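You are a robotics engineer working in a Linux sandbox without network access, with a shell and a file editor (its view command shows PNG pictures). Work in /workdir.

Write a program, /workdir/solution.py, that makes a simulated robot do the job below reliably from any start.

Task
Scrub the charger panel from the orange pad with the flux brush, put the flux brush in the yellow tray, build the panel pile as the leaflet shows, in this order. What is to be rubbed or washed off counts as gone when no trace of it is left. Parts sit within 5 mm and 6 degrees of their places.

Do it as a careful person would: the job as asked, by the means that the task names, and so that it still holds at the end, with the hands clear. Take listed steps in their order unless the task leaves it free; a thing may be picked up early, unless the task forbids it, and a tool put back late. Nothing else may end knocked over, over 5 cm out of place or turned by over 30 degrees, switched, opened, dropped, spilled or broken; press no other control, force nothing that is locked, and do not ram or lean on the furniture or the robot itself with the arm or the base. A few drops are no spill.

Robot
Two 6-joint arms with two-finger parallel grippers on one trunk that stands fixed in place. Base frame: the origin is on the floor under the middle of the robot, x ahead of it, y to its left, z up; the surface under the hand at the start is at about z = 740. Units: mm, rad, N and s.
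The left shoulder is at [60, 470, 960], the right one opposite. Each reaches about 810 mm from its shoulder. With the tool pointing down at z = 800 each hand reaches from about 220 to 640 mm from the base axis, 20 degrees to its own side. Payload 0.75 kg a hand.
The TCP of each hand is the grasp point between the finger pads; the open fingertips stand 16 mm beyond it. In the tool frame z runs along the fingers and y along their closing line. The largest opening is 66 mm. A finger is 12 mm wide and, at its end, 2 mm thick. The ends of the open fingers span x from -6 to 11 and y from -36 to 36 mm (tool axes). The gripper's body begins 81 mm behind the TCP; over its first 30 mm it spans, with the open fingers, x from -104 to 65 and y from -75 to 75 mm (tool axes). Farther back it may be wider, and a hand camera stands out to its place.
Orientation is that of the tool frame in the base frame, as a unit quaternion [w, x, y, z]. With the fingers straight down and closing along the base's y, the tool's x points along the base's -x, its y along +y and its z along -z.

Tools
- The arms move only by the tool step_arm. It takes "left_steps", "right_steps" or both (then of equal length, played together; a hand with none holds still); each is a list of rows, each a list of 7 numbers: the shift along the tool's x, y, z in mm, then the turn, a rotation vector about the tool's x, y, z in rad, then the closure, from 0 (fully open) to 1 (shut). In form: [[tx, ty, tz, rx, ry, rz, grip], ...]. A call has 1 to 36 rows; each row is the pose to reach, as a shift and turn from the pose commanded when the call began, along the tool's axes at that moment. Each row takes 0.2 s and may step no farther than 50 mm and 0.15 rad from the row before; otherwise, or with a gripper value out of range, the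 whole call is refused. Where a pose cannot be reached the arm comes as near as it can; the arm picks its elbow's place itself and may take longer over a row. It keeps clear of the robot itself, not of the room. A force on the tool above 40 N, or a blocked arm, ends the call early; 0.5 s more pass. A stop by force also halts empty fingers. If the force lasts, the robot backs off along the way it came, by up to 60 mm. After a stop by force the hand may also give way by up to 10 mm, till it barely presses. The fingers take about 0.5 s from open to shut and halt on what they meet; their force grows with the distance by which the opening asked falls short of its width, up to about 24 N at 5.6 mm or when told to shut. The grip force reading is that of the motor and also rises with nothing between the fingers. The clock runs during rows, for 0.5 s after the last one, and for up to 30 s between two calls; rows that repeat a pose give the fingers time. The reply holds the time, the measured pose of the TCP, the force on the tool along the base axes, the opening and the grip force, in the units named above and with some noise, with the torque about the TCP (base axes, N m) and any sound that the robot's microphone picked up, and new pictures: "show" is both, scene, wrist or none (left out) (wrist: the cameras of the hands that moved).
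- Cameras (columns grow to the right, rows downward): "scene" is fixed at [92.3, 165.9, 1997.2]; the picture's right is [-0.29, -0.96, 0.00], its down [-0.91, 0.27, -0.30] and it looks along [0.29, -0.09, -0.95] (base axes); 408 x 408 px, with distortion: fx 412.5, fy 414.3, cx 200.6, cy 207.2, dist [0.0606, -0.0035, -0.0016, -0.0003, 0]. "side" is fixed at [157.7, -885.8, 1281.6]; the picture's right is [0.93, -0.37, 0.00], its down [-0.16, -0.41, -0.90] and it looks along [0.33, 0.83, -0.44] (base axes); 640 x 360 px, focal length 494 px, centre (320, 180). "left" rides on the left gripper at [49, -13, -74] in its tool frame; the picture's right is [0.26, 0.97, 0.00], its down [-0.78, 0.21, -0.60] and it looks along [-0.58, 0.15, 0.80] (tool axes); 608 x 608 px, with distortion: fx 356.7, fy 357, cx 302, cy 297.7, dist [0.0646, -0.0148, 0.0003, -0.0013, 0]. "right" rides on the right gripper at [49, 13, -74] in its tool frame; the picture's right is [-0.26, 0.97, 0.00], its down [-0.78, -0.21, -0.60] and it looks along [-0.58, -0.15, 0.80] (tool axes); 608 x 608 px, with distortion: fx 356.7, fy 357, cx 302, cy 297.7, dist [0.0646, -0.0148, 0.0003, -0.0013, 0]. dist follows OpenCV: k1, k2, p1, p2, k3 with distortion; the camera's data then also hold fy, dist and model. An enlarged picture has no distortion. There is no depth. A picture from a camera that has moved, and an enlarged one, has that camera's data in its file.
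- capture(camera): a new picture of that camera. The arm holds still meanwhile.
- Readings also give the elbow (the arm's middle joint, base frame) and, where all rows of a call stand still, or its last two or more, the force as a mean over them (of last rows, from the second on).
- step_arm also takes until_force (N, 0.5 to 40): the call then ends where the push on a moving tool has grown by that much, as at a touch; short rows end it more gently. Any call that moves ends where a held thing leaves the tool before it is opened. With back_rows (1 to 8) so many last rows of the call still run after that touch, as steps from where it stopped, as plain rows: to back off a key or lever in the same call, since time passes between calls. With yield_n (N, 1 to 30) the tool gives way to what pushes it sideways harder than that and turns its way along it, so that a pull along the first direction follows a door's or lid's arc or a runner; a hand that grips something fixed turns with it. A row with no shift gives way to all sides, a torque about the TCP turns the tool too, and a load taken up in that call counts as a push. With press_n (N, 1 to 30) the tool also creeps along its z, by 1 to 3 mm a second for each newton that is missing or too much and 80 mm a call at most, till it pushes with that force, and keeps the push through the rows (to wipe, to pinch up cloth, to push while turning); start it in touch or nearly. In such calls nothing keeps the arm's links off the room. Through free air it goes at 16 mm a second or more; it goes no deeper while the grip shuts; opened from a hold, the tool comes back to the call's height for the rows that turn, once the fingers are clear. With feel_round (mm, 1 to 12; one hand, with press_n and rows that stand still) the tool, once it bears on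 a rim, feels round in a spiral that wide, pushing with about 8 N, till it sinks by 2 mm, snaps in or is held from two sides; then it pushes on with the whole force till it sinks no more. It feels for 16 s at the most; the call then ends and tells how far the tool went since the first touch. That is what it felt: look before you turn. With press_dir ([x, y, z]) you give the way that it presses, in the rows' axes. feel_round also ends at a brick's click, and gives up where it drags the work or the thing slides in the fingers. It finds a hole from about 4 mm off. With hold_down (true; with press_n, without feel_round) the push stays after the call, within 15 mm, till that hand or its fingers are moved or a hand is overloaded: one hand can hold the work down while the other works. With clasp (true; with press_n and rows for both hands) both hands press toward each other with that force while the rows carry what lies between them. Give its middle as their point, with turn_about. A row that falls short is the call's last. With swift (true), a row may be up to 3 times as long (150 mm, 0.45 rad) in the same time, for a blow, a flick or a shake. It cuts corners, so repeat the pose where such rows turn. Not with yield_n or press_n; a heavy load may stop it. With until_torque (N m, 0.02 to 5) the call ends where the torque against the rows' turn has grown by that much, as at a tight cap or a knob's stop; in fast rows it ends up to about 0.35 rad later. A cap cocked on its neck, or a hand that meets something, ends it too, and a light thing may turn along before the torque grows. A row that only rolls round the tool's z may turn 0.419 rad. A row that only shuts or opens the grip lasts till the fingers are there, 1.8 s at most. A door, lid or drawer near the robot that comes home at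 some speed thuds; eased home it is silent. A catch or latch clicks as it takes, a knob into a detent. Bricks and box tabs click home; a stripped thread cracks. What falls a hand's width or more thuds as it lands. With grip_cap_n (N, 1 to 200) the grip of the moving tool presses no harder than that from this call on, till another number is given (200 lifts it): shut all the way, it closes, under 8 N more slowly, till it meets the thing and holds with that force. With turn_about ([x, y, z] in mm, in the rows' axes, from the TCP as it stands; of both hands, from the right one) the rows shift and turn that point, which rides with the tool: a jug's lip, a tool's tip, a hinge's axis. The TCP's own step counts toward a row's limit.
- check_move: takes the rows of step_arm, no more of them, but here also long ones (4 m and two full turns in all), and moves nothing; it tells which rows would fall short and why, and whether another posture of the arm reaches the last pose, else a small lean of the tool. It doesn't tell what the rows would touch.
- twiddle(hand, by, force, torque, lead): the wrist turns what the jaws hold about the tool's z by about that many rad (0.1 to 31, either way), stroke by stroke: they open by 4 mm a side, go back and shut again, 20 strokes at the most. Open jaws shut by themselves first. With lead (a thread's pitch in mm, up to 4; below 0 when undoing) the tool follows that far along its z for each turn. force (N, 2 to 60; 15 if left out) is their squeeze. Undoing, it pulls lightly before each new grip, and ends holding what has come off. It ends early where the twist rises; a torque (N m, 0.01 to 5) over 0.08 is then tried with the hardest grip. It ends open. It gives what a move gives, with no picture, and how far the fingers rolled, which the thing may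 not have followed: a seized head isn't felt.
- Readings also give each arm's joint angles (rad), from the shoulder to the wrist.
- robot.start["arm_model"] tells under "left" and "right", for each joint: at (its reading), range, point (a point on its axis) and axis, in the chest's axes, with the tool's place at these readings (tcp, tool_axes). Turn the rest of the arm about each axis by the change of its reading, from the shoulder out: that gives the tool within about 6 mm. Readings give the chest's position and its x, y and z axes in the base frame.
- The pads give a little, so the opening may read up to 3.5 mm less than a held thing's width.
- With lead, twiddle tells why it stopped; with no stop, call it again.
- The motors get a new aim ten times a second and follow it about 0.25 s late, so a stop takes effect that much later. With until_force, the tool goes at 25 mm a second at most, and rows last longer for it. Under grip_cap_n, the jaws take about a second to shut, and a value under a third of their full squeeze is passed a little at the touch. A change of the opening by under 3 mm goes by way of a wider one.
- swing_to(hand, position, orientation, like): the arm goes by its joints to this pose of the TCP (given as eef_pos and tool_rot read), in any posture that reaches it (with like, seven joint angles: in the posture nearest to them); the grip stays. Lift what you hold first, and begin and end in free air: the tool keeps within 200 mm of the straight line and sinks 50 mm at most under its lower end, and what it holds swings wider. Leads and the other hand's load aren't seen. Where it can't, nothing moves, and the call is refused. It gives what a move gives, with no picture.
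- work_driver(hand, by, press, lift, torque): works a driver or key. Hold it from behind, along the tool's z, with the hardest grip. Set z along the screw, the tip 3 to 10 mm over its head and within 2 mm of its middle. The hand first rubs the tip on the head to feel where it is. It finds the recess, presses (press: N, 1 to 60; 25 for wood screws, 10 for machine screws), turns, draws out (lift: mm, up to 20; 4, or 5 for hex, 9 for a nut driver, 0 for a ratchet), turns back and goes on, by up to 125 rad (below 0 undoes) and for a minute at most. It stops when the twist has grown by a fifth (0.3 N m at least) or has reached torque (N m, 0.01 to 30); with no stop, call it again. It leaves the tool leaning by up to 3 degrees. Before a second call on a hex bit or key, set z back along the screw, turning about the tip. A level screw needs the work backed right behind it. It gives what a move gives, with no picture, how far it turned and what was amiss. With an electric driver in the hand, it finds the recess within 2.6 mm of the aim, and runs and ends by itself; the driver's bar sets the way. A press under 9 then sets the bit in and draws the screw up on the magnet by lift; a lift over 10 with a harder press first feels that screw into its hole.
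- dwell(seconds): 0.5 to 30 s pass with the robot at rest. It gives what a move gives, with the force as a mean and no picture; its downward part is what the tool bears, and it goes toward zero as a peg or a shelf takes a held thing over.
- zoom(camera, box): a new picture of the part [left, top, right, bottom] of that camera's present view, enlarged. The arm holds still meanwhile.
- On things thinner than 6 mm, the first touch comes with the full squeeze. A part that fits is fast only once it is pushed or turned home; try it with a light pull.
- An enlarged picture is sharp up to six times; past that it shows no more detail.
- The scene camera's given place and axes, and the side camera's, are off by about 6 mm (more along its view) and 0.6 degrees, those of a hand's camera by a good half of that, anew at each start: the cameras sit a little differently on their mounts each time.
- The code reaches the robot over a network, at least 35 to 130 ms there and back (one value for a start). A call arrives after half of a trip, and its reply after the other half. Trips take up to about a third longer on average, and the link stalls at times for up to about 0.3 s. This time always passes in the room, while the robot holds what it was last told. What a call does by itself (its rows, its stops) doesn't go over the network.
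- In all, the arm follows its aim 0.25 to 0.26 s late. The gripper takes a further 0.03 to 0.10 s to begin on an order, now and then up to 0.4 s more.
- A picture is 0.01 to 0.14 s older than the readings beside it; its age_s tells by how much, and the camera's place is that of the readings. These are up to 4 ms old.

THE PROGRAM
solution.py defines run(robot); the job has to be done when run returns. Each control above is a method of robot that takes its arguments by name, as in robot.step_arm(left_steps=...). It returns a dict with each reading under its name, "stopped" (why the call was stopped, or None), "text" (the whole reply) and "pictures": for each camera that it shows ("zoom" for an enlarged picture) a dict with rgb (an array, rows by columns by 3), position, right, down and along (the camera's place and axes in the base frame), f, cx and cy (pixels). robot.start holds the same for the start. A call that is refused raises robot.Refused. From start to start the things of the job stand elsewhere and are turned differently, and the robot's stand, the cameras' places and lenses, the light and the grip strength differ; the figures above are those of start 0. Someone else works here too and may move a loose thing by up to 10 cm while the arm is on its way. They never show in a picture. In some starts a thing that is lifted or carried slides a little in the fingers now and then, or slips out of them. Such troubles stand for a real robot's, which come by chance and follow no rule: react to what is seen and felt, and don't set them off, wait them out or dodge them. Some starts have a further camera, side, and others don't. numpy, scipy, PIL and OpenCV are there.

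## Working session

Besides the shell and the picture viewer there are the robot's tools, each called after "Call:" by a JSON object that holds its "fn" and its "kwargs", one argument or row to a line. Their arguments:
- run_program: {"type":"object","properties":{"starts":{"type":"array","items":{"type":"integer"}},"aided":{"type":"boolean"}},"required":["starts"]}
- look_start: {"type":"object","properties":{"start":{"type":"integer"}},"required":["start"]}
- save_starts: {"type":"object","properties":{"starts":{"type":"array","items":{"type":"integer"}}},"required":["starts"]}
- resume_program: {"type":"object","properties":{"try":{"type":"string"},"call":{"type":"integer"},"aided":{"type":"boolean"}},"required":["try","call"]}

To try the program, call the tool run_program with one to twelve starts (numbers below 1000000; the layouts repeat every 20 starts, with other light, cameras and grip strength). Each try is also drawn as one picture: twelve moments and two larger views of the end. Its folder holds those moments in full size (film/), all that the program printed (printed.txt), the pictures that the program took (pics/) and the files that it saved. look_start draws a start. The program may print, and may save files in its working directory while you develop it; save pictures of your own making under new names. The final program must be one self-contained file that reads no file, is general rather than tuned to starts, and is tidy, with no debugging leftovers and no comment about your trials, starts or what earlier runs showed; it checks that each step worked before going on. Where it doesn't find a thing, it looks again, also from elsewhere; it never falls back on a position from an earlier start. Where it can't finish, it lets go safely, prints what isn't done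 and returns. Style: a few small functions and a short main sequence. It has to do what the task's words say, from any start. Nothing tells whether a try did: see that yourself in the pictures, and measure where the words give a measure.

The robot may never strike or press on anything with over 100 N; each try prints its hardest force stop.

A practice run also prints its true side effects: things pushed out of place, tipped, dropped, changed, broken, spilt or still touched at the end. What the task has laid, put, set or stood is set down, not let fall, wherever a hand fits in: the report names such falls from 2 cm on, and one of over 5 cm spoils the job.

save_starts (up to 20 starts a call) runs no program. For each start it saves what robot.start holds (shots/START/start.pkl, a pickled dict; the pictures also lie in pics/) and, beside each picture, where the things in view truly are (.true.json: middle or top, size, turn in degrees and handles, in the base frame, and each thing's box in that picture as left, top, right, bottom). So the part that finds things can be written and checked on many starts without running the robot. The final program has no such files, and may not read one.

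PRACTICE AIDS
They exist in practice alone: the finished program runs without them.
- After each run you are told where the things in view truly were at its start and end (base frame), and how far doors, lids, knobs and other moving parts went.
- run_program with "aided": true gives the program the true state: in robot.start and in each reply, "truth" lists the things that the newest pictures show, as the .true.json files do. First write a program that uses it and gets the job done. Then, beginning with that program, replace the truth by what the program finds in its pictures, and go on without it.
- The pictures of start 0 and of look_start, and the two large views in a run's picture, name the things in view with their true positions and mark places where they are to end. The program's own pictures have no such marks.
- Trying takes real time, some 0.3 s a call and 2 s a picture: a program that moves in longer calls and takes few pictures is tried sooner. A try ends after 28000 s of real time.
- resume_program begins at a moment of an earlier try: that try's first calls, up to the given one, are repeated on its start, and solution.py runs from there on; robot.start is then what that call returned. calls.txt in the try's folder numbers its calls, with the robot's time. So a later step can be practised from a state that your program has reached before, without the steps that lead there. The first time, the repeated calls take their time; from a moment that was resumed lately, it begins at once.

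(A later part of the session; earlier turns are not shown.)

```bash
cd /workdir && cat src/e_cell.py
```

```text
# ---------------------------------------------------------------- the workplace

ROBOT = [((-260, -620, 760), (170, 620, 835)), ((-230, -40, 0), (-130, 40, 2000))]
ON_BENCH = spread((30, 30, 0.01), (0.01, 0.01, 15))
ANYHOW = spread((30, 30, 15), (20, 20, 15))
LEANS = np.array([(0, 0, 0), (1, 0, 0), (-1, 0, 0), (0, 0.7, 0), (0, -0.7, 0)])
EVERYWHERE = (480, 0), 560, np.arange(0, 360, 10) * DEG
LAYOUT = [('carrier', [('carrier', np.eye(4))], 1), ('tray', [('tray', np.eye(4))], 1),
          ('pad', [('pad', np.eye(4)), ('panel', raised(PARTS_DOWN, PAD))], 1),
          ('panel', [('panel', np.eye(4))], 5), ('brush', [('brush', ON_ITS_SIDE)], 1)]


def place(group, T):
    return [Thing(kind, T @ local) for kind, local in group]


def shift(things, D):
    for thing in things:
        thing.T = D @ thing.T


def neighbours(known, things):
    return [other for other in known if other not in things and distance(other.T, things[0].T) < 260 and other.kind != 'leaflet']


def upright(thing):
    """A frame at the thing whose z axis points up."""
    return pose(thing.T[:3, 3])


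class Cell:
    """The robot and what is known of the things round it."""

    def __init__(self, robot):
        self.robot, self.reply = robot, robot.start
        self.scene = robot.start['pictures']['scene']
        self.scene_error = np.zeros(6)
        self.things, self.pile, self.furniture, self.area, self.earlier, self.calibrated = [], [], [], None, None, False
        self.arms = [Arm(self, 'left'), Arm(self, 'right')]

    def call(self, name, **arguments):
        try:
            reply = getattr(self.robot, name)(**arguments)
        except self.robot.Refused as refusal:
            raise Trouble(f'{name} was refused: {refusal}')
        if 'left_eef_pos' in reply:
            self.reply = reply
        for arm in self.arms:
            if arm.held:
                arm.held.T = arm.tool @ arm.in_hand
        return reply

    def all(self, *kinds):
        return [thing for thing in self.things if thing.kind in kinds]

    def one(self, kind):
        return self.all(kind)[0]

    def but(self, things):
        return [thing for thing in self.things if thing not in things]

    def other(self, arm):
        return self.arms[arm is self.arms[0]]

    def busy_arm(self):
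        return next((arm for arm in self.arms if arm.held), None)

    def blocks(self, arm=None, without=(), floor=0.0):
        """Everything that this arm must keep clear of, as inverse poses and half sizes of boxes."""
        boxes = [(np.eye(4), *box) for box in [((0, -2000, 0), (2000, 2000, BENCH + floor))] + ROBOT + self.furniture]
        boxes += [(thing.T, *box) for thing in self.but(without) for box in thing.model.blocks]
        boxes += self.other(arm).boxes() if arm else []
        return (np.array([inv(T @ pose(np.add(low, high) / 2)) for T, low, high in boxes]),
                np.array([np.subtract(high, low) / 2 for _, low, high in boxes]))

    def scene_camera(self, error):
        return camera_pose(self.scene) @ pose(error[:3], error[3:])

    def scene_view(self, points):
        """An enlarged picture of these points from the scene camera."""
        C = self.scene_camera(self.scene_error)
        pixels, size = View.of(self.scene, C).pixels(points), len(self.scene['rgb'])
        half = np.clip(np.ptp(pixels, axis=0).max() / 2 + 8, size / 12, size / 2)
        middle = np.clip((pixels.min(0) + pixels.max(0)) / 2, half, size - half)
        box = [int(round(v)) for v in (*(middle - half), *(middle + half))]
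        blockers = np.vstack([arm.balls(arm.q)[0] + [0, 0, 0, 4] for arm in self.arms])
        return View.of(self.call('zoom', camera='scene', box=box)['pictures']['zoom'], C, blockers)

    def close_up(self, things, margin=15):
        points = np.vstack([apply(thing.T, thing.shell()) for thing in things])
        return self.scene_view(np.vstack([points + [dx, dy, 0] for dx in (-margin, margin) for dy in (-margin, margin)]))

    def overview(self):
        return self.scene_view([(x, y, BENCH) for x in (200, 760) for y in (-560, 620)])

    def hand_view(self, arm, thing=None):
        """A picture of the hand's camera, at a size that suits the thing to be looked at."""
        picture = self.call('capture', camera=arm.hand)['pictures'][arm.hand]
        blockers = finger_balls(arm.reading('grip_width')) + [0, 0, 0, 1.5]
        if arm.held and arm.held is not thing:
            blockers = np.vstack([blockers, level(apply(arm.in_hand, arm.held.shell(12)), 6)])
        view = View.of(picture, arm.camera(arm.read_joints(), arm.errors), np.c_[apply(arm.tool, blockers[:, :3]), blockers[:, 3]])
        return view.reduced(apply(thing.T, thing.model.marks)) if thing else view


def candidates(view, group, centre, reach, yaws):
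    """Where on the bench the group may stand, as (score, things)."""
    T = flat(*centre, 0)
    return [(score, place(group, D @ T)) for score, D in search(view, place(group, T), T[:3, 3], reach, -np.asarray(yaws), 4.0, -UP)]


def facing_right(view, things, choices):
    """Of the turns that look much alike, the one that fits best."""
    hub = upright(things[0])
    spun = [moved(things, hub @ pose(turn=(0, 0, turn)) @ inv(hub)) for turn in choices]
    return max((moved(way, fit(view, way, hub, ON_BENCH, reaches=(6, 3)).D) for way in spun), key=lambda way: agreement(view, way))


def label_side(view, T):
    """The carrier's pose, turned so that its label lies at -y."""
    strip = grid(np.arange(-28, 29), (-97, -96, -95), FLOOR)
    return max((T, T @ pose(turn=(0, 0, np.pi))), key=lambda T: view.colours(apply(T, strip)).min(-1).mean())


def lies_free(thing, others):
    """Whether the thing, as it is taken to lie, cuts into none of the others."""
    points = apply(thing.T, thing.shell(10))
    return not any(np.any(np.all(np.abs(apply(inv(other.T), points) - np.add(low, high) / 2) < np.subtract(high, low) / 2 - 1, axis=1))
                   for other in others for low, high in other.model.blocks)


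def sight_line(C, thing):
    """A frame at the thing whose z axis is this camera's line of sight."""
    return axes(thing.T[:3, 3], thing.T[:3, 3] - C[:3, 3], (0, 1, 0))


def confirm_fallen(view, thing, others):
    """Fit a thing that may lean on something, from guesses round its best pose so far; tells whether it is there."""
    def tried(change):
        guess = replace(thing, T=thing.T @ change)
        found = fit(view, [guess], sight_line(view.C, guess), ANYHOW, others, reaches=(16, 8, 4))
        guess.T = found.D @ guess.T
        facing = abs(guess.T[:3, 2] @ sight_line(view.C, guess)[:3, 2])
        return agreement(view, [guess], others) * (facing > 0.4), found, guess.T

    thing.fallen, thing.T = True, pose(-8 * sight_line(view.C, thing)[:3, 2]) @ thing.T
    turns, steps = ((0, np.pi), (0, 40, -40)) if thing.kind == 'panel' else ((0,), (0,))
    for changes in ([pose(turn=lean * 35 * DEG) @ pose(turn=(0, 0, turn)) for lean in LEANS for turn in turns],
                    [pose((step, 0, 0), (0, 0, turn)) for step in steps for turn in turns], [pose(turn=lean * 15 * DEG) for lean in LEANS]):
        score, found, thing.T = max(map(tried, changes), key=lambda result: result[0])
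        if score < 0.3:
            break
    DEBUG(view, thing, replace(found, D=np.eye(4)))
    SAY('fallen', round(score, 2), twist(thing.T)[:3], np.arccos(thing.T[2, 2].clip(-1, 1)) / DEG, apply(thing.T, thing.shell())[:, 2].min())
    return score > 0.45 and found.holds(20, 0.65)


def confirm(view, things, others):
    """Tell whether things that were found roughly stand there, and correct their poses."""
    first = things[0]
    shift(things, fit(view, things, upright(first), ON_BENCH, others, reaches=(16, 8, 4)).D)
    if first.kind == 'carrier':
        shift(things, label_side(view, facing_right(view, things, (0, np.pi / 2))[0].T) @ inv(first.T))
    for thing in things:
        if thing.kind == 'panel' and first.kind != 'carrier':
            thing.T = facing_right(view, [thing], (0, np.pi))[0].T
    found = fit(view, things, upright(first), ON_BENCH, others, reaches=(4, 3))
    shift(things, found.D)
    DEBUG(view, first, replace(found, D=np.eye(4)))
    if first.kind in RESTING:
        return found.holds(20, 0.85 if first.kind == 'panel' else 0.6) and slope(first.T) < 0.1 and lies_free(first, others)
    return found.holds(6, 0.2 if first.kind == 'leaflet' else 0.5)


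def discover(cell, guesses, known, patience=4):
    """Look closely at the best guesses that are none of the known things; yields those that hold, with their pictures."""
    def among(others, within):
        return any(other.kind == first.kind and np.linalg.norm((first.T - other.T)[:2, 3]) < within for other in others)

    tried = []
    for _, things in sorted(guesses, key=lambda guess: -guess[0]):
        first = things[0]
        if first.T[0, 3] < 180 or among(known + tried, 50):
            continue
        tried += [replace(first), first]
        view, others = cell.close_up(things), neighbours(known, things)
        there = confirm(view, things, others) or (first.kind in RESTING and confirm_fallen(cell.close_up(things, 45), first, others))
        if there and not among(known, 15):
            yield things, view
        elif not (patience := patience - 1):
            return


def lookouts(cell):
    """Pictures of the whole bench: two from the scene camera, then one from each free hand."""
    for _ in range(2):
        yield cell.overview()
    for arm in [arm for arm in cell.arms if not arm.held]:
        arm.travel(LOOKOUT, opening=WIDE)
        view = cell.hand_view(arm)
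        arm.park()
        yield view


def find_furniture(cell):
    """Box in the shelf beside the bench's left end (its post, its board and its inside), and the wall cabinet."""
    x, y = np.mean([thing.T[0, 3] for thing in cell.all('panel', 'carrier')]), cell.one('holder').T[1, 3]
    strip = grid(np.arange(x - 190, x + 380, 4), np.arange(y + 53, y + 130), BENCH)
    colours = cell.scene_view(strip.reshape(-1, 3)).colours(strip)
    end = y + 55 + np.sqrt(np.linalg.norm(colours[:, 4:] - colours[:, :-4], axis=-1).clip(0, 40)).mean(0).argmax()
    SAY('bench end', end, end - y)
    cell.furniture = [((x - 15, end + 30, 0), (x + 60, 2000, 2000)), ((x, end + 30, 0), (2000, 2000, 990)),
                      ((x, end + 65, 0), (2000, 2000, 2000)), ((x + 290, -2000, 1050), (2000, 2000, 2000))]


def survey(cell):
    """Find all the things, and from them the furniture."""
    sights, cell.things, first_view = [], [], cell.overview()
    for name, group, count in LAYOUT + [('rack', RACK, 1), ('leaflet', [('leaflet', LEANING)], 1)]:
        middle = np.mean([thing.T[:2, 3] for thing in cell.all('panel', 'carrier')] or [(480, 0)], axis=0)
        centre, reach, yaws = {'rack': (middle + [0, 370], 180, np.arange(-130, -49, 5) * DEG),
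                               'leaflet': (middle + [200, -60], 200, np.arange(-110, -69, 5) * DEG)}.get(name, EVERYWHERE)
        for view in itertools.chain([first_view], lookouts(cell)):
            found = list(itertools.islice(discover(cell, candidates(view, group, centre, reach, yaws), cell.things), count))
            cell.things += [thing for things, _ in found for thing in things]
            sights, count = sights + found, count - len(found)
            if not count:
                break
        else:
            raise Trouble(f'no {name} was found')
    find_furniture(cell)
    cell.area = cv2.convexHull(np.float32(np.vstack([apply(t.T, t.shell())[:, :2] for t in cell.but(cell.all('leaflet'))])))
    return sights


def in_rack(cell, sheet):
    return distance(sheet.T, cell.one('holder').T) < 120 and sheet.T[2, 1] > 0.98


def open_groups(cell):
    """The things that can be seen from above, in groups that move as one."""
    standing = [sheet for sheet in cell.all(*THICK) if in_rack(cell, sheet) and not sheet.fallen]
    groups = [[cell.one('carrier')] + cell.pile, [cell.one('holder')] + standing]
    return groups + [[thing] for thing in cell.but(sum(groups, []) + cell.all('leaflet') + [arm.held for arm in cell.arms])]


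def track(cell, view, things, sigma, reaches):
    """Fit things where they were; a panel's four boards are alike, so it may fit better one board further along."""
    T, others = things[0].T, neighbours(cell.things, things)
    frame = sight_line(cell.scene_camera(cell.scene_error), things[0]) if things[0].fallen else upright(things[0])
    found = fit(view, things, frame, sigma, others, reaches=reaches)
    for step in (40, -40) if things[0].kind == 'panel' and not found.holds(share=0.9) else ():
        other = fit(view, things, frame, sigma, others, T @ pose((step, 0, 0)) @ inv(T), reaches)
        found = other if other.holds(found.good + 4, found.good / max(found.visible, 1) + 0.1) else found
    DEBUG(view, things[0], found)
    return found


def travelled(thing, D):
    """How far this motion takes any part of the thing sideways."""
    return np.linalg.norm((apply(D @ thing.T, thing.shell()) - apply(thing.T, thing.shell()))[:, :2], axis=1).max()


def follow_up(cell, things, view=None):
    """Correct the poses of things that are about where they were; tells whether they are."""
    found = track(cell, view or cell.close_up(things), things, ON_BENCH, (14, 6, 3))
    there = found.holds(6, 0.8 if things[0].kind == 'panel' else 0.6)
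    if there:
        shift(things, found.D)
    return there


def ground(cell, T):
    """How high above the bench a thing comes to lie here."""
    def over(kind, half):
        return np.all(np.abs(apply(inv(cell.one(kind).T), T[:3, 3])[:2]) < half)

    if over('carrier', 100):
        return max([FLOOR] + [sheet.T[2, 3] - BENCH + 1 for sheet in cell.pile if sheet.kind in THICK])
    return PAD * (over('pad', (95, 50)) or over('tray', (50, 117)))


def loose_candidates(cell, view, thing, leans):
    """Where a loose thing may lie, on the bench or on a level support, or lean in one of these ways."""
    level_ways = [(raised(way, height), height) for way in RESTING[thing.kind] for height in {0, PAD, ground(cell, cell.one('carrier').T)}]
    leaning = [way @ pose(turn=lean * 55 * DEG) for way in RESTING[thing.kind] for lean in leans]
    ways = level_ways + [(raised(way, -apply(way, thing.shell())[:, 2].min()), None) for way in leaning]
    return [(score, things) for way, height in ways for score, things in candidates(view, [(thing.kind, way)], *EVERYWHERE)
            if height in (None, ground(cell, things[0].T))]


def find_again(cell, things, known):
    """Search for things that were moved or have fallen: first where it is likeliest, then at large, then from the hands."""
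    first, yaw = things[0], yaw_of(things[0].T)
    group = [(thing.kind, inv(flat(*first.T[:2, 3], yaw)) @ thing.T) for thing in things]
    for attempt, view in enumerate(lookouts(cell)):
        if first.kind in RESTING:
            guesses = loose_candidates(cell, view if attempt else view.changed_since(cell.earlier), first, LEANS[1:] if attempt < 2 else [])
        else:
            guesses = candidates(view, group, *(EVERYWHERE if attempt else (first.T[:2, 3], 130, yaw + np.arange(-30, 31, 5) * DEG)))
        for found, _ in discover(cell, guesses, known):
            first.fallen = found[0].fallen
            shift(things, found[0].T @ inv(first.T))
            return True
    print(f'The {first.kind} was not found again.')
    return False


def refresh(cell):
    """Look at everything anew. What seems gone may only lie under a fallen thing."""
    lost = [things for things in open_groups(cell) if not follow_up(cell, things)]
    lost.sort(key=lambda things: (not things[0].fallen, things[0].kind in RESTING))
    for number, things in enumerate(lost):
        if not (number and follow_up(cell, things)):
            find_again(cell, things, cell.but(sum(lost[number:], cell.pile[:len(cell.pile) // 3 * 3])))
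    top = cell.pile[-1:]
    if lost and top and top[0].kind in THICK and not follow_up(cell, top) and find_again(cell, top, cell.but(top)):
        cell.pile.pop()


def stow(arm):
    """Draw the arm straight back and up from wherever it starts, then turn it out of the picture."""
    folded = np.r_[arm.q[0], PARKED[1:3], arm.q[3], PARKED[4], arm.q[5]]
    high = np.r_[folded[0], -0.55, 1.75, folded[3], 1.9, folded[5]]
    way = [arm.q, high, np.r_[PARKED[0], high[1:3], 0, high[4], PARKED[5]], PARKED]
    arm.follow(np.vstack([joint_line(a, b, 15)[1:] for a, b in zip(way, way[1:])]))
    arm.take_over()


def viewpoints(cell, arm, count):
    """Postures, as unlike each other as can be, from which the hand's camera sees a panel."""
    rng, blocks, options = np.random.default_rng(0), cell.blocks(arm), []
    panels = [panel for panel in cell.all('panel') if panel.T[2, 2] > 0]
    for _ in range(1500):
        panel = panels[rng.integers(len(panels))]
        C = axes((0, 0, 0), (*rng.uniform(-0.7, 0.7, 2), -1), (0, 1, 0)) @ pose(turn=(0, 0, rng.uniform(-np.pi, np.pi)))
        q = inverse(arm.hand, pose(panel.T[:3, 3] - C[:3, 2] * rng.uniform(200, 260)) @ C @ inv(arm.mount))
        if q is not None and np.abs(q[[3, 5]]).max() < 2 and q[2] > 0.8 and arm.clearance(q, blocks)[0] > 55:
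            options.append(q)
    if len(options) < count:
        raise Trouble(f'the {arm.hand} hand has no view of a panel')
    chosen = [min(options, key=lambda q: np.abs(q[3:] - [0, 1.3, 0.5]).sum())]
    while len(chosen) < count:
        chosen.append(max(options, key=lambda q: min(np.linalg.norm((q - c) * [2, 2, 1, 1, 1.5, 0.5]) for c in chosen)))
    return chosen[:1] + sorted(chosen[1:], key=lambda q: q[5])


def adjust(cell, panels, sightings):
    """Fit the errors of both arms and of all cameras, and the panels' places, to every sighting."""
    def unpack(x):
        return x[:6], (x[6:18], x[18:30]), [panel.T @ flat(*v, 0) for panel, v in zip(panels, x[30:].reshape(-1, 3))]

    def residuals(x):
        scene, errors, poses = unpack(x)
        out = [x / sigma]
        for arm, joints, view, matches in sightings:
            C = arm.camera(joints, errors[cell.arms.index(arm)]) if arm else cell.scene_camera(scene)
            out.append(misses(replace(view, C=C), poses, matches).ravel())
        return np.concatenate(out)

    per_arm = np.r_[np.array([0.7, 0.7, 0.7, 3, 3, 3]) * DEG, spread(2.5, 0.3)]
    sigma = np.r_[spread((5, 5, 10), 0.5), per_arm, per_arm, np.tile([100, 100, 1], len(panels))]
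    start = np.r_[cell.scene_error, cell.arms[0].errors, cell.arms[1].errors, np.zeros(3 * len(panels))]
    solved = least_squares(residuals, start, x_scale='jac', loss='soft_l1', max_nfev=10)
    before = cell.scene_camera(cell.scene_error)
    cell.scene_error, errors, poses = unpack(solved.x)
    for arm, found in zip(cell.arms, errors):
        arm.errors = found
    for thing in cell.but(panels):
        seen = cell.scene_camera(cell.scene_error) @ inv(before) @ thing.T
        eye, height = cell.scene_camera(cell.scene_error)[:3, 3], thing.T[2, 3]
        point = eye + (seen[:3, 3] - eye) * (height - eye[2]) / (seen[2, 3] - eye[2])
        thing.T = pose(point - thing.T[:3, 3]) @ thing.T
    for panel, T in zip(panels, poses):
        panel.T = T


def calibrate(cell, sights):
    """Let each hand look at the panels from several sides, to learn where it truly is."""
    panels = [panel for panel in cell.all('panel') if panel.T[2, 2] > 0]
    sightings = []
    for things, view in sights:
        if things[0] in panels:
            matches = fit(view, things, upright(things[0]), spread(20, 2), reaches=(4, 3)).matches
            sightings.append((None, None, view, [matches[0] + panels.index(things[0])] + matches[1:]))
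    for arm in cell.arms:
        seen = 0
        for q in viewpoints(cell, arm, 5):
            arm.travel(q)
            view = cell.hand_view(arm)
            centre = view.C[:3, 3] + view.C[:3, 2] * 230
            near = [panel for panel in panels if np.linalg.norm(panel.T[:3, 3] - centre) < 230]
            guesses = [np.eye(4)] + [D for _, D in search(view, near, centre, 60, np.array([-4, 0, 4]) * DEG, 2.5)[:3]]
            best = max((fit(view, panels, view.C, spread(15, 5), start=D, reaches=(12, 6, 3)) for D in guesses), key=lambda found: found.good)
            if best.holds(20):
                sightings.append((arm, arm.read_joints(), view, best.matches))
                adjust(cell, panels, sightings)
                seen += 1
        arm.park()
        if seen < 3:
            raise Trouble(f'the {arm.hand} hand could not be calibrated')
    find_furniture(cell)
    cell.calibrated = True
```

```bash
cd /workdir && cat src/f_panels.py src/j_main.py
```

```text
# ---------------------------------------------------------------- taking and setting down

NEAR = spread((15, 15, 3), (0.7, 0.7, 8))
SLENDER = spread((15, 15, 0.3), (0.2, 0.2, 8))
IN_RACK = spread((3, 3, 1), (0.5, 0.5, 1))
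ASKEW = spread((3, 3, 15), (6, 6, 4))
IN_HAND = spread((5, 3, 5), (3, 9, 3))


@dataclass
class Hold:
    G: np.ndarray        # the tool's pose in the thing's frame
    opening: float
    widths: tuple        # the least and the most that the shut fingers may read
    cost: float


def room(arm, poses, blocks, **how):
    """The least gap on the way through these tool poses; far below zero where the arm cannot follow them."""
    path = []
    for T in poses:
        path.append(inverse(arm.hand, T))
        if path[-1] is None or np.abs(path[-1] - path[-min(2, len(path))]).max() > 1.1:
            return -1000.0
    spare = np.minimum(path - LOW, HIGH - path) * [20, 80, 32, 20, 60, 20]
    return min(arm.clearance(path, blocks, **how).min(), 5 + spare.min())


def backed(T, way):
    return T @ pose((0, 0, -way))


def clear_height(cell, T):
    """How far a thing at T has to be raised to be free of the carrier's posts, or of its neighbours."""
    near = distance(cell.one('carrier').T, T) < 130 + 200 * slope(T)
    return max(35.0, near * (BENCH + 95 - T[2, 3])) + 50 * slope(T)


def look(cell, arm, thing):
    """Correct a thing's pose from a picture of the hand's camera."""
    view = cell.hand_view(arm, thing)
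    sigma = ASKEW if thing.fallen else {'brush': SLENDER, 'panel': NEAR}.get(thing.kind, IN_RACK)
    for reaches in ((12, 5, 3), (30, 14, 6, 3)):
        found = track(cell, view, [thing], sigma, reaches)
        if found.holds(min(8, len(thing.model.marks) // 6), 0.55) and travelled(thing, found.D) < 20:
            return shift([thing], found.D)
    raise Trouble(f'the {thing.kind} is not where it was')


def measure_held(cell, arm, view, frame, sigma):
    """Correct how the held thing lies in the fingers, if the picture shows it well; sigma is its freedom in the frame."""
    thing = arm.held
    for reaches in ((14, 5, 3), (38, 14, 6, 3)):
        found = fit(view, [thing], frame, sigma, neighbours(cell.things, [thing]), reaches=reaches)
        DEBUG(view, thing, found)
        if found.holds(7, 0.6) and distance(found.D @ thing.T, thing.T) < 25:
            thing.T = found.D @ thing.T
            arm.in_hand = inv(arm.tool) @ thing.T
            return


def approach(cell, arm, thing, T, opening):
    """Bring the hand to where it sees the thing and has a straight way on to T, and look."""
    blocks = cell.blocks(arm, [thing])
    options = [backed(T, 75), raised(backed(T, 45), 25), raised(T, 60), backed(T, 40), raised(T, 25)]
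    arm.travel(next((V for V in options if room(arm, [V, *between(V, T, 20)], blocks, opening=opening, skip=3) > 4), T), opening=opening)
    look(cell, arm, thing)


def grasp(arm, thing, hold):
    arm.width = arm.grip(0)
    SAY('width', arm.width)
    if not hold.widths[0] <= arm.width <= hold.widths[1]:
        raise Trouble(f'the fingers missed the {thing.kind}')
    arm.held, arm.hold, arm.in_hand, arm.came_from = thing, hold, inv(arm.tool) @ thing.T, thing.T
    thing.fallen = False


def holding(arm):
    return arm.held is not None and arm.reading('grip_width') > 0.45 * arm.width


def check_hold(cell, arm):
    """Feel that the thing is still in the fingers and, for a panel held from above, see how it lies in them."""
    if not holding(arm):
        raise Trouble(f'the {arm.held.kind} has slipped out of the fingers')
    if arm.held.kind == 'panel' and isinstance(arm.hold, Hold):
        measure_held(cell, arm, cell.hand_view(arm, arm.held), backed(arm.tool, -10), IN_HAND)


def check_below(cell, arm, point, kinds=('carrier', 'tray', 'pad')):
    """Make sure that what the hand has come to was not moved meanwhile, as far as that can be seen.
    A doubt that a clear look has already laid to rest is not raised again."""
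    thing, in_sight = min(cell.all(*kinds), key=lambda thing: np.linalg.norm(thing.T[:3, 3] - point)), 0
    if np.linalg.norm(thing.T[:3, 3] - point) > 110:
        return
    for picture, sigma in ((lambda: cell.close_up([thing]), ON_BENCH), (lambda: cell.hand_view(arm, thing), NEAR)):
        found = track(cell, picture(), [thing], sigma, (10, 4, 3))
        if found.holds(5) and travelled(thing, found.D) < 7:
            return
        in_sight = max(in_sight, found.visible)
    if in_sight > 10 and (thing.doubted is None or distance(thing.doubted, thing.T) > 3):
        thing.doubted = thing.T
        raise Trouble(f'the {thing.kind} is not where it was')


def land(arm, T):
    """Go the last bit down to T: once more if friction holds the hand back, and easing off if it bears on something."""
    arm.glide(T, pace=0.12)
    NOTE('landed', arm, T)
    lag, push = arm.tool[2, 3] - T[2, 3], arm.reading('force')[2]
    if lag > 1 and push > 13:
        arm.glide(raised(T, lag + 0.5), pace=0.12)
    elif lag > 2 and push < 8:
        arm.settle(inverse(arm.hand, T, SLACK), 2, 1)
    NOTE('   then', arm, T)
    return arm.tool[2, 3] - T[2, 3]


def take(cell, arm, thing, hold):
    """Take a thing from above and lift it clear."""
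    approach(cell, arm, thing, thing.off_its_face(18) @ hold.G, hold.opening)
    arm.glide(thing.off_its_face(18) @ hold.G, within=2.5)
    look(cell, arm, thing)
    T = thing.T @ hold.G
    arm.glide(thing.off_its_face(13) @ hold.G, pace=0.2, within=1.2)
    if land(arm, T) > 7:
        raise Trouble(f'the fingers did not get down beside the {thing.kind}')
    grasp(arm, thing, hold)
    arm.glide(raised(T, clear_height(cell, thing.T)), pace=0.25)
    check_hold(cell, arm)


def carry(cell, arm, goal):
    """Bring the held thing over its goal."""
    arm.travel(raised(goal, clear_height(cell, goal)) @ inv(arm.in_hand))
    check_below(cell, arm, goal[:3, 3])
    check_hold(cell, arm)


def set_down(cell, arm, goal, within=0.9):
    """Lower the held thing and let go; on the way, the scene camera corrects a panel's aim."""
    height = clear_height(cell, goal)
    for top, bottom, accuracy, pace in ((height, 22, 2.5 * within, 0.3), (22, 6, within, 0.15)):
        if arm.held.kind == 'panel':
            measure_held(cell, arm, cell.close_up([arm.held]), arm.held.T, spread((6, 6, 0.1), (0.05, 0.05, 1)))
        T = goal @ inv(arm.in_hand)
        arm.glide(raised(T, top), raised(T, bottom), pace=pace, within=accuracy)
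    NOTE('over goal', arm, raised(T, 6))
    land(arm, T)
    arm.held.T, arm.held = goal, None
    arm.grip(arm.width + 8)
    arm.glide(raised(T, 14), pace=0.12)
    arm.glide(raised(T, height), pace=0.4)


def panel_holds():
    """The ways to hold a panel by one of its transformers, the tool leaning about its closing line."""
    holds = []
    for x, (closing, middle, opening, widths, cost), sign, lean in itertools.product(
            (-60, -20, 20, 60), (((1, 0, 0), (5.3, -8), 34, (16, 26), 0), ((0, 1, 0), (4, -7), 25, (12, 19), 8)), (1, -1),
            np.array([0, 12, -12, 24, -24, 32, -32, 39, -39, 46, -46]) * DEG):
        z = rot(np.multiply(closing, lean)) @ -UP
        tips = np.array([x + middle[0], middle[1], 5.5 + 6 * abs(np.sin(lean))]) + z * [5, 5, 0]
        G = axes(tips, z, np.multiply(closing, sign)) @ pose((-2.5, 0, -16))
        holds.append(Hold(G, opening, widths, cost + 25 * lean ** 2 + abs(x) / 10))
    return holds


def neck_holds(up):
    """Holds on the slanted neck of the brush from above, the tool leaning about its closing line."""
    holds, across = [], np.array([0.56, 0.83, 0])
    for lean, side in itertools.product(np.array([0, 10, 20, 30, -8, -16, -24]) * DEG, (1, -1)):
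        z = rot(-across * lean * up) @ (-UP * up)
        tips = np.array([7, -2, 0]) + z * (5.3 - 6 * np.sin(abs(lean))) / np.cos(lean)
        holds.append(Hold(axes(tips, z, across * side) @ pose((-2.5, 0, -16)), 30, (6, 16), abs(lean) * 10))
    return holds


HOLDS = {('panel', True): panel_holds(), ('brush', True): neck_holds(1), ('brush', False): neck_holds(-1)}


def holds(thing):
    return HOLDS[thing.kind, thing.kind == 'panel' or thing.T[2, 2] > 0]


def hold_costs(cell, thing, T):
    """For each arm and each hold, how cramped it is to take or set down the thing at T."""
    rooms, height = [], clear_height(cell, T)
    for arm in cell.arms:
        blocks = cell.blocks(arm, [thing])
        rooms.append([room(arm, [raised(T @ hold.G, h) for h in (0, height / 2, height)], blocks, opening=hold.opening, skip=3)
                      for hold in holds(thing)])
    return np.where(np.array(rooms) > 3, 2 * np.maximum(12 - np.array(rooms), 0), np.inf)


def hiding_costs(cell, panel, T):
    """For each arm and each hold, a cost for hiding the panel at T from the scene camera."""
    def in_sight(arm, q):
        balls = arm.balls(q, 20)[0]
        return np.sum(np.all(np.linalg.norm(np.cross(balls[:, None, :3] - eye, rays), axis=-1) > balls[:, 3:] + 12, axis=0))

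    eye = cell.scene_camera(cell.scene_error)[:3, 3]
    rays = apply(T, panel.model.marks) - eye
    rays /= np.linalg.norm(rays, axis=1, keepdims=True)
    return np.array([[0 if (q := inverse(arm.hand, T @ hold.G)) is None else max(0, 20 - in_sight(arm, q))
                      for hold in holds(panel)] for arm in cell.arms])


def best_hold(cell, thing, costs):
    """The least cost, and the arm and hold that it belongs to."""
    costs = costs + [hold.cost for hold in holds(thing)]
    arm, hold = np.unravel_index(costs.argmin(), costs.shape)
    return costs.min(), cell.arms[arm], holds(thing)[hold]


def free_spots(cell, thing):
    """Poses on the pad or the bench where the thing lies clear of everything, those between the arms first."""
    pad, shell = cell.one('pad'), thing.shell(20)
    lying = RESTING[thing.kind][int(thing.kind == 'brush' and thing.T[2, 2] < 0)]
    on_pad = [pad.T @ flat(0, 0, yaw, PAD) for yaw in (0, np.pi) if thing.kind == 'panel']
    on_bench = [flat(x, y, yaw * DEG) @ lying for x in range(240, 660, 30) for y in range(-450, 420, 30) for yaw in range(0, 360, 30)
                if cv2.pointPolygonTest(cell.area, (x, y), True) > 30]
    for poses, without in ((on_pad, [thing, pad]), (sorted(on_bench, key=lambda T: abs(T[1, 3]) + T[0, 3] / 3), [thing])):
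        back, half = cell.blocks(without=without)
        for T in poses:
            if gaps(level(apply(T, shell), 0)[None], (back[1:], half[1:]))[0] > 14 and all(
                    cv2.pointPolygonTest(cell.area, point, True) > -15 for point in apply(T, thing.shell(200))[:, :2].tolist()):
                yield T


def plan_hop(cell, thing, target):
    """The best move, as (cost, arm, hold, spot), to a free spot from which the thing can go on at the target's costs.
    Next best is a spot that brings it within reach of an arm that can serve the target."""
    start, plans = hold_costs(cell, thing, thing.T), []
    target = np.minimum(target, np.where(np.isinf(start).all(1), target.min(1) + 200, np.inf)[:, None])
    for spot in itertools.islice(free_spots(cell, thing), 300 if np.isfinite(start).any() else 0):
        costs = hold_costs(cell, thing, spot)
        cost, arm, hold = best_hold(cell, thing, start + costs)
        cost += best_hold(cell, thing, costs + target)[0]
        plans += [(cost, arm, hold, spot)] if cost < np.inf else []
        if sum(plan[0] < 200 for plan in plans) > 12:
            break
    return min(plans, key=lambda plan: plan[0], default=None)


def move(cell, thing, arm, hold, goal):
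    take(cell, arm, thing, hold)
    carry(cell, arm, goal)
    set_down(cell, arm, goal)
    arm.park()


# ---------------------------------------------------------------- the job

def prepare(cell):
    for arm in cell.arms:
        stow(arm)
    calibrate(cell, survey(cell))


def last_look(cell):
    refresh(cell)
    build(cell, 9)
    put_brush_away(cell)


def forget(arm):
    """What has slipped out of the fingers is first looked for where it was taken."""
    if arm.held:
        arm.held.T, arm.held.fallen, arm.held = arm.came_from, True, None


def withdraw(cell, arm):
    """Take the hand out of its work and out of the picture, with whatever it still holds well."""
    if np.abs(arm.q - PARKED).max() < 0.15:
        return
    if holding(arm):
        way = [raised(arm.tool, height) for height in (60, 30)]
    else:
        forget(arm)
        arm.grip(min(WIDE, max(arm.opening, arm.reading('grip_width') + 8)))
        way = [backed(arm.tool, length) for length in (35, 20)]
    for T in [T for T in way if inverse(arm.hand, T, SLACK) is not None][:1]:
        arm.glide(T, pace=0.2)
    arm.park()


def put_down(cell, arm):
    """Set what the hand holds back where it came from; lay a pinched plate flat in the next best place."""
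    if isinstance(arm.hold, Hold):
        arm = by_the_neck(cell, arm) if arm.held.kind == 'brush' else arm
        carry(cell, arm, arm.came_from)
        return set_down(cell, arm, arm.came_from)
    is_panel, blocks = arm.held.kind == 'panel', cell.blocks(arm, [arm.held])
    for goal in free_spots(cell, arm.held) if is_panel else sheet_goals(next_place(cell)[1]):
        cost, tilt, steep = best_laying(cell, arm, arm.hold, goal, blocks, (30 if is_panel else 22) * DEG)
        if cost < np.inf:
            return lay(cell, arm, arm.hold, goal, tilt, steep)
    raise Trouble(f'no place to lay the {arm.held.kind} down')


def recover(cell):
    """Look at everything anew, and end with empty hands out of the way."""
    for arm in sorted(cell.arms, key=holding):
        withdraw(cell, arm)
    try:
        if cell.calibrated:
            refresh(cell)
    finally:
        for arm in cell.arms:
            if holding(arm):
                put_down(cell, arm)
            forget(arm)
        for arm in cell.arms:
            arm.park()


def persist(cell, step, tries=5):
    """Do a step, and begin it again after a trouble; tells whether it got done."""
    for attempt in range(tries + 1):
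        try:
            if attempt:
                recover(cell)
            else:
                cell.earlier = cell.overview()
            if attempt < tries:
                step(cell)
                return True
        except Trouble as trouble:
            print(f'Trouble: {trouble}.')
    return False


def run(robot):
    cell = Cell(robot)
    steps = [(prepare, 'finding the things'), (scrub, 'scrubbing the panel'), (put_brush_away, 'putting the brush in the tray')]
    steps += [(partial(build, count=count), f'laying the {parts}') for count, parts in (
        (2, 'lowest panels'), (3, 'first separator'), (5, 'middle panels'), (6, 'second separator'), (8, 'top panels'), (9, 'cover'))]
    steps.append((last_look, 'checking that all has stayed in its place'))
    for number, (step, _) in enumerate(steps):
        STEP(cell, number)
        if not persist(cell, step):
            return print('Not done:', '; '.join(name for _, name in steps[number:]))
    print('The panel is scrubbed, the brush lies in the tray and the pile is built.')
```

```bash
cd /workdir && cat src/g_plates.py src/i_pile.py
```

```text
# ---------------------------------------------------------------- plates pinched at an edge

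@dataclass
class Pinch:
    point: tuple         # where the fingers cross the edge, in the thing's frame
    inward: tuple        # the way from there into the plate
    span: float          # how far off the opposite support is
    sink: float          # how far below the laid plate the lower finger can go
    angle: float         # of the fingers, in the plate's plane
    side: int            # on which side of the plate the tool's y axis lies
    widths = (0.4, 6)

    def edge(self, T):
        """A frame on the edge of the plate lying at T: x into the plate, z up."""
        normal = T[:3, 2] * np.sign(T[2, 2])
        return axes(apply(T, self.point), normal, np.cross(normal, T[:3, :3] @ self.inward))

    @property
    def G(self):
        tips = np.add(self.point, np.multiply(self.inward, 14))
        return axes(tips, rot(UP * self.angle) @ self.inward, UP * self.side) @ pose((-2.5, 0, -16))


def hinged(span, tilt, drop=0.0):
    """An edge's pose in its frame when the plate is tilted about its opposite support, which lies `drop` lower."""
    return pose((span, 0, -drop), (0, tilt, 0)) @ pose((-span, 0, drop))


def laying(pinch, G, goal, tilt, steep, height):
    """Tool poses that bring the far edge down first, then lower the near edge on the lower finger and draw out."""
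    E = pinch.edge(goal)
    local = inv(E) @ goal @ G
    depth, way = apply(local, (2.5, 0, 16))[0], E[:3, 0]
    down = E @ hinged(pinch.span, tilt) @ local
    low, free = [E @ pose(tip, (0, steep, 0)) @ pose((-depth, 0, WIDE / 2)) @ local
                 for tip in ((min(depth, 14), 0, 3 - pinch.sink / 5), (min(depth, 14) / 2.5, 0, 3 - pinch.sink))]
    return [raised(down, height), down, low, free, pose(-16 * way + UP) @ free, pose(-33 * way + 45 * UP) @ free]


def best_laying(cell, arm, pinch, goal, blocks, least):
    """The flattest way to lay a plate at its goal that leaves the arm room, as (cost, tilt, steep)."""
    best, height, G = (np.inf, 0, 0), clear_height(cell, goal), pinch.G
    for tilt in np.arange(10, 51, 5) * DEG:
        above, down = laying(pinch, G, goal, tilt, tilt, height)[:2]
        first = room(arm, [above, down], blocks, opening=0, skip=3)
        if first < 5:
            continue
        for steep in max(tilt, least) + np.arange(0, 25, 6) * DEG:
            low, *leaving = laying(pinch, G, goal, tilt, steep, height)[2:]
            gap = min(first, room(arm, [down, *between(down, low, 30, 0.2), *leaving], blocks, opening=WIDE, skip=4) + 4)
            if gap >= 5 and steep < tilt + 30 * DEG:
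                best = min(best, ((tilt + steep) / DEG / 3 + 2 * max(14 - gap, 0), tilt, steep))
        if tilt / DEG / 1.5 > best[0]:
            break
    return best


def lay(cell, arm, pinch, goal, tilt, steep):
    def poses():
        return laying(pinch, inv(arm.in_hand), goal, tilt, steep, clear_height(cell, goal))

    arm.travel(poses()[0])
    check_below(cell, arm, goal[:3, 3])
    check_hold(cell, arm)
    measure_held(cell, arm, cell.close_up([arm.held]), arm.held.T, spread((12, 12, 0.4), (0.3, 0.3, 6)))
    above, down, low, free, out, away = poses()
    arm.glide(raised(above, -12), pace=0.3, within=1.0)
    NOTE('above', arm, raised(above, -12))
    for T in between(raised(above, -12), raised(down, 1), 22):
        arm.glide(T, pace=0.15)
        NOTE('down', arm, T)
    check_hold(cell, arm)
    arm.held.T, arm.held = goal, None
    way = between(down, low, 4, 0.02)
    arm.glide(*way, openings=np.minimum(np.linspace(4, 1.3 * WIDE, len(way)), WIDE), pace=0.2)
    NOTE('low', arm, low)
    SNAP(cell, arm)
    arm.glide(free, pace=0.1)
    NOTE('free', arm, free)
    arm.glide(out, pace=0.2)
    arm.glide(away, pace=0.4)


LIFT_OPENINGS = np.linspace(36, 6, 7)


def panel_pinches():
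    """The places on a panel's edges where a finger fits in between the parts, with their costs."""
    long_edges = [(-43, ((-7.5, 0), (-3, -20), (-12.5, 20), (-2, -38), (-15, 38))), (43, ((7, 0), (3, -20), (9.5, 20), (-2, -40), (10, 40)))]
    sites = [((x + step, y), (0, -np.sign(y)), 86, angle) for y, ways in long_edges for x, angle in ways for step in (0, -40, 40)]
    sites += [((80, -32), (-1, 0), 160, angle) for angle in (0, -20, 20, -40)] + [((-80, 32), (1, 0), 160, angle) for angle in (0, -20, -40)]
    return [(np.hypot(*point) / 5 + abs(angle) / 4, Pinch((*point, BOARD / 2), (*inward, 0), span, 0, angle * DEG, side))
            for point, inward, span, angle in sites for side in (1, -1)]


def sheet_pinches(sheet, edges=((0, 1), (0, -1), (1, 0), (-1, 0))):
    """Places on a sheet's edges, with their costs. The posts cannot hold the cover back, so under it the finger sinks clear before it draws out."""
    sink = 11 if sheet.kind == 'cover' else 2
    return [(abs(along) / 10 + abs(angle) * 10, Pinch((100 * x + along * y, 93 * y + along * x, 0), (-x, -y, 0), 180 if x else 172, sink, angle, side))
            for x, y in edges for along in (0, -22, 22, -44, 44) for angle in np.array([0, -20, 20, -38, 38]) * DEG for side in (1, -1)]


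def lifting(plate, pinch, tilt):
    """Tool poses that put the lower finger under the edge, then raise that edge about the far support till the plate lies along it."""
    E = pinch.edge(plate.T)
    local = inv(E) @ plate.T @ pinch.G
    edges = [hinged(pinch.span - 9, angle, 15)[:3, 3] for angle in np.linspace(0, tilt, len(LIFT_OPENINGS))]
    slack = np.linspace(4.5, -1, len(edges))
    poses = [E @ pose(edge, (0, tilt, 0)) @ pose((0, 0, opening / 2 - gap)) @ local for edge, opening, gap in zip(edges, LIFT_OPENINGS, slack)]
    return [backed(poses[0], 28)] + poses


def lift_options(cell, plate, pinches):
    """The ways to pick up a plate by an edge that has room for a finger under it, best first, as (cost, arm, pinch, tilt)."""
    options = []
    for arm in cell.arms:
        blocks = cell.blocks(arm, [plate])
        for cost, pinch in pinches:
            if gaps(level(apply(pinch.edge(plate.T), [(0, 0, -5), (8, 0, -9)]), 3)[None], blocks)[0] < 0:
                continue
            ways = []
            for tilt in np.arange(0 if plate.fallen else 30, 56, 5) * DEG:
                poses = lifting(plate, pinch, tilt)
                gap = room(arm, poses + [raised(poses[-1], clear_height(cell, plate.T))], blocks, opening=LIFT_OPENINGS[0], skip=4)
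                if gap > 4:
                    ways.append((cost + tilt / DEG / 2 + 2 * max(12 - gap, 0), arm, pinch, tilt))
            options += sorted(ways, key=lambda way: way[0])[:1]
    return sorted(options, key=lambda option: option[0])


def lift_by_edge(cell, arm, plate, pinch, tilt):
    approach(cell, arm, plate, lifting(plate, pinch, tilt)[0], LIFT_OPENINGS[0])
    arm.glide(lifting(plate, pinch, tilt)[0], within=2.5)
    look(cell, arm, plate)
    _, under, *rising = lifting(plate, pinch, tilt)
    arm.glide(backed(under, 18), pace=0.2, within=1.0)
    arm.glide(under, pace=0.15)
    NOTE('under', arm, under)
    SNAP(cell, arm)
    arm.glide(*rising, openings=LIFT_OPENINGS[1:], pace=0.15)
    NOTE('risen', arm, rising[-1])
    SNAP(cell, arm)
    grasp(arm, plate, pinch)
    arm.in_hand = inv(pinch.G)
    arm.glide(raised(arm.tool, clear_height(cell, arm.came_from)), pace=0.25)
    SNAP(cell, arm)
    check_hold(cell, arm)


# ---------------------------------------------------------------- sheets

SHEET_OPENING = 26.0


def sheet_goals(T):
    """The poses in which a sheet lies the same as at T."""
    return [T @ pose(turn=turn) for turn in np.vstack([np.zeros(3), np.eye(3) * np.pi])]


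def drawing_out(sheet, pinch):
    """Tool poses from above the standing sheet to the pinch, and up out of the rack."""
    return [sheet.T @ pose((0, way, 0)) @ pinch.G for way in (37, 0, 58)]


def draw_options(cell, sheet):
    """The ways to draw a sheet out of the rack, as (cost, arm, pinch, None)."""
    for arm in cell.arms:
        blocks = cell.blocks(arm, [sheet])
        for cost, pinch in sheet_pinches(sheet, [(0, 1)]):
            yield cost + 2 * max(8 - room(arm, drawing_out(sheet, pinch), blocks, opening=SHEET_OPENING), 0), arm, pinch, None


def draw_out(cell, arm, sheet, pinch):
    arm.travel(raised(drawing_out(sheet, pinch)[0], 25), opening=SHEET_OPENING)
    look(cell, arm, sheet)
    above, at, up = drawing_out(sheet, pinch)
    arm.glide(above, within=2)
    arm.glide(at, pace=0.25, within=2)
    NOTE('at sheet', arm, at)
    grasp(arm, sheet, pinch)
    arm.glide(up, pace=0.2)
    check_hold(cell, arm)


def plan_sheet(cell, sheet, goal):
    """The best way to bring a sheet to its goal, out of the rack or from where it has fallen."""
    best = [200]
    for cost, arm, pinch, lift in draw_options(cell, sheet) if in_rack(cell, sheet) else lift_options(cell, sheet, sheet_pinches(sheet)):
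        for T in sheet_goals(goal) if cost + 12 < best[0] else ():
            more, tilt, steep = best_laying(cell, arm, pinch, T, cell.blocks(arm, [sheet]), 22 * DEG)
            best = min(best, [cost + more, arm, pinch, lift, T, tilt, steep], key=lambda plan: plan[0])
    if len(best) == 1:
        raise Trouble(f'no way to bring the {sheet.kind} to the carrier')
    return best[1:]


def move_sheet(cell, sheet, goal):
    arm, pinch, lift, goal, tilt, steep = plan_sheet(cell, sheet, goal)
    SAY(arm.hand, pinch, lift, tilt / DEG, steep / DEG)
    if lift is None:
        draw_out(cell, arm, sheet, pinch)
    else:
        lift_by_edge(cell, arm, sheet, pinch, lift)
    lay(cell, arm, pinch, goal, tilt, steep)
    arm.park()


# ---------------------------------------------------------------- the pile

def leaflet():
    """The parts of the pile from the bottom up, each with its pose in the carrier; the panels keep 1 mm farther out, clear of each other."""
    floor = FLOOR
    for sheet in ('separator', 'separator', 'cover'):
        yield 'panel', pose((0, 46, floor))
        yield 'panel', pose((0, -46, floor))
        yield sheet, pose((0, 0, floor + LAYER + THICK[sheet] / 2))
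        floor += LAYER + THICK[sheet]


def next_place(cell, further=0):
    """The kind of the pile's next part, or of a later one, and its pose."""
    kind, local = list(leaflet())[len(cell.pile) + further]
    return kind, cell.one('carrier').T @ local


def plan_turning(cell, panel, target):
    """The best way to lay a panel parts up on a free spot by its edge, if possible where it can go on to the target."""
    options, plans = lift_options(cell, panel, panel_pinches())[:24], []
    for spot in itertools.islice(free_spots(cell, panel), 250 if options else 0):
        onward = None
        for cost, arm, pinch, lift in options:
            more, tilt, steep = best_laying(cell, arm, pinch, spot, cell.blocks(arm, [panel]), 30 * DEG)
            if more < np.inf:
                onward = onward or min(best_hold(cell, panel, hold_costs(cell, panel, spot) + target)[0], 80)
                plans.append((cost + more + onward, onward < 80, arm, pinch, lift, spot, tilt, steep))
        if sum(plan[1] for plan in plans) > 12:
            break
    return min(plans, key=lambda plan: plan[0])[2:] if plans else None


def turn_over(cell, panel, arm, pinch, lift, spot, tilt, steep):
    SAY('turn', arm.hand, pinch, lift / DEG, twist(spot), tilt / DEG, steep / DEG)
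    lift_by_edge(cell, arm, panel, pinch, lift)
    lay(cell, arm, pinch, spot, tilt, steep)
    arm.park()
    if not follow_up(cell, [panel]):
        raise Trouble('the panel does not lie where it was laid')


def hooks(carrier):
    """Ways to hook the shut fingers into a corner post, as (tool pose, outward direction, lean)."""
    for corner, lean, side in itertools.product(rect(0, 0, 162, 148), np.array([0, 10, 20]) * DEG, (1, -1)):
        way = carrier.T[:3, :2] @ corner / np.linalg.norm(corner)
        yield axes(apply(carrier.T, (*corner, 72)), -UP - way * np.tan(lean), way * side) @ pose((-2.5, 0, 4)), way, lean


def pull_nearer(cell, carrier):
    """Draw the carrier about 3 cm toward a shoulder, if possible where nothing lies in its way."""
    load, plans = [thing for thing in cell.all('carrier', *RESTING) if in_carrier(cell, thing)], []
    back, half = cell.blocks(without=load)
    for arm, (T, way, lean) in itertools.product(cell.arms, hooks(carrier)):
        pulled = apply(carrier.T, carrier.shell(12)) + 40 * way
        gap = min(room(arm, [raised(T, 40), raised(T, 20), T], cell.blocks(arm), opening=0),
                  room(arm, [T, pose(52 * way) @ T], cell.blocks(arm, load), opening=0))
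        cost = np.linalg.norm(pulled.mean(0) - links(arm.hand, arm.q)[0]) + lean * 30 + 2 * max(8 - gap, 0)
        if gap > 1.5:
            plans.append((cost + 50 * (gaps(level(pulled, 0)[None], (back[1:], half[1:]))[0] < 3), arm, T, way))
    if not plans:
        raise Trouble('the carrier is out of reach')
    _, arm, T, way = min(plans, key=lambda plan: plan[0])
    SAY('pull', arm.hand, twist(T), way)
    arm.travel(raised(T, 45), within=2, opening=0)
    check_below(cell, arm, carrier.T[:3, 3])
    arm.glide(T, pace=0.25)
    NOTE('hooked', arm, T)
    arm.glide(pose(52 * way) @ T, pace=0.12)
    NOTE('pulled', arm, pose(52 * way) @ T)
    shift(load, pose(25 * way))
    arm.glide(pose(32 * way) @ T, pose(32 * way) @ raised(T, 45), pace=0.25)
    arm.park()
    refresh(cell)


def choose(cell, loose, goals):
    """The next thing to do to fill one of the places with a loose panel, as (function, panel, further arguments).
    First comes a panel that lies on others or off its place in the carrier, last the scrubbed one."""
    def nearest(panel):
        return min(goals, key=lambda goal: distance(panel.T, goal))

    astray = [p for p in loose if in_carrier(cell, p) or p.fallen]
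    astray = sorted(astray, key=lambda p: 10 * apply(p.T, p.shell())[:, 2].max() + distance(p.T, nearest(p)))[-1:]
    goal = nearest(astray[0]) if astray else goals[0]
    across = raised(goal, 20) @ pose((0, -2 * apply(inv(cell.one('carrier').T), goal[:3, 3])[1], 0))
    face_up, plans = [panel for panel in astray or loose if panel.T[2, 2] > 0], []
    hiding = hiding_costs(cell, loose[0], goal)
    for panel in face_up:
        start = hold_costs(cell, panel, panel.T)
        cost, arm, hold = best_hold(cell, panel, start + hold_costs(cell, panel, goal) + hiding)
        plans.append((cost + 15 * np.isfinite(start + hold_costs(cell, panel, across)).any(), panel, arm, hold, goal))
    if plans and min(plan[0] for plan in plans) < np.inf:
        return move, *min(plans, key=lambda plan: plan[0])[1:]
    target = hold_costs(cell, (astray or loose)[0], goal) + hiding
    if np.isinf(target).all() and goal[0, 3] > 560:
        return pull_nearer, cell.one('carrier')
    for panel in face_up:
        if plan := plan_hop(cell, panel, target):
            return move, panel, *plan[1:]
    for panel in sorted([panel for panel in astray or loose if panel.fallen or panel not in face_up], key=lambda p: -distance(p.T, cell.one('pad').T)):
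        if plan := plan_turning(cell, panel, target):
            return turn_over, panel, *plan
    raise Trouble('no way to bring a panel to the carrier')


def in_carrier(cell, thing):
    return distance(thing.T, cell.one('carrier').T) < 130


def in_place(thing, goal, within):
    offs = [twist(inv(T) @ thing.T) for T in ([goal] if thing.kind == 'panel' else sheet_goals(goal))]
    return any(np.linalg.norm(off[:3]) < within and np.linalg.norm(off[3:]) < 2 * DEG for off in offs)


def lies_well(cell, panel, goal, slack):
    """Whether a panel lies in its place, 1 mm inward of the goal, and in its own half of the carrier."""
    back = inv(cell.one('carrier').T)
    side = np.sign((back @ goal)[1, 3])
    return in_place(panel, goal @ pose((0, -side, 0)), 3.2 + slack) and (side * apply(back @ panel.T, panel.shell())[:, 1]).min() > -slack


def look_into_carrier(cell):
    """See from above where the carrier is, and the parts on top of the pile."""
    carrier = cell.one('carrier')
    view = cell.close_up([carrier])
    for things in [[carrier] + cell.pile] + [[part] for part in cell.but(cell.pile) if part.kind in RESTING and in_carrier(cell, part)]:
        if not follow_up(cell, things, view):
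            raise Trouble(f'the {things[0].kind} is not where it was')
        SAY('off', things[0].kind, twist(inv(carrier.T) @ things[0].T) / spread(1, 1))
    TRUE(cell)


def add_panels(cell):
    """Lay two panels side by side; one that lies off its place is taken up and laid again."""
    for turn in range(10):
        loose, places = [panel for panel in cell.all('panel') if panel not in cell.pile], [next_place(cell, k)[1] for k in (0, 1)]
        laid = [next((panel for panel in loose if lies_well(cell, panel, T, min(turn, 5) / 10)), None) for T in places]
        if all(laid):
            return cell.pile.extend(laid)
        action, thing, *arguments = choose(cell, [p for p in loose if p not in laid], [T for T, p in zip(places, laid) if not p])
        SAY('next', action.__name__, twist(thing.T).round(1), [a.hand if isinstance(a, Arm) else round(a.cost) if isinstance(a, Hold) else '' for a in arguments])
        action(cell, thing, *arguments)
        look_into_carrier(cell)
    raise Trouble('the panels do not lie in their places')


def add_sheet(cell):
    """Lay the next sheet; one that lies off its place is taken up and laid again."""
    kind, goal = next_place(cell)
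    sheet = min([sheet for sheet in cell.all(kind) if sheet not in cell.pile], key=lambda sheet: (not sheet.fallen, distance(sheet.T, goal)))
    if not in_place(sheet, goal, 4.5):
        move_sheet(cell, sheet, goal)
    look_into_carrier(cell)
    sheet.fallen = not in_place(sheet, next_place(cell)[1], 4.5)
    if sheet.fallen:
        raise Trouble(f'the {kind} does not lie in its place')
    cell.pile.append(sheet)


def build(cell, count):
    """Add to the pile till it has so many parts."""
    while len(cell.pile) < count:
        (add_sheet if len(cell.pile) % 3 else add_panels)(cell)
```

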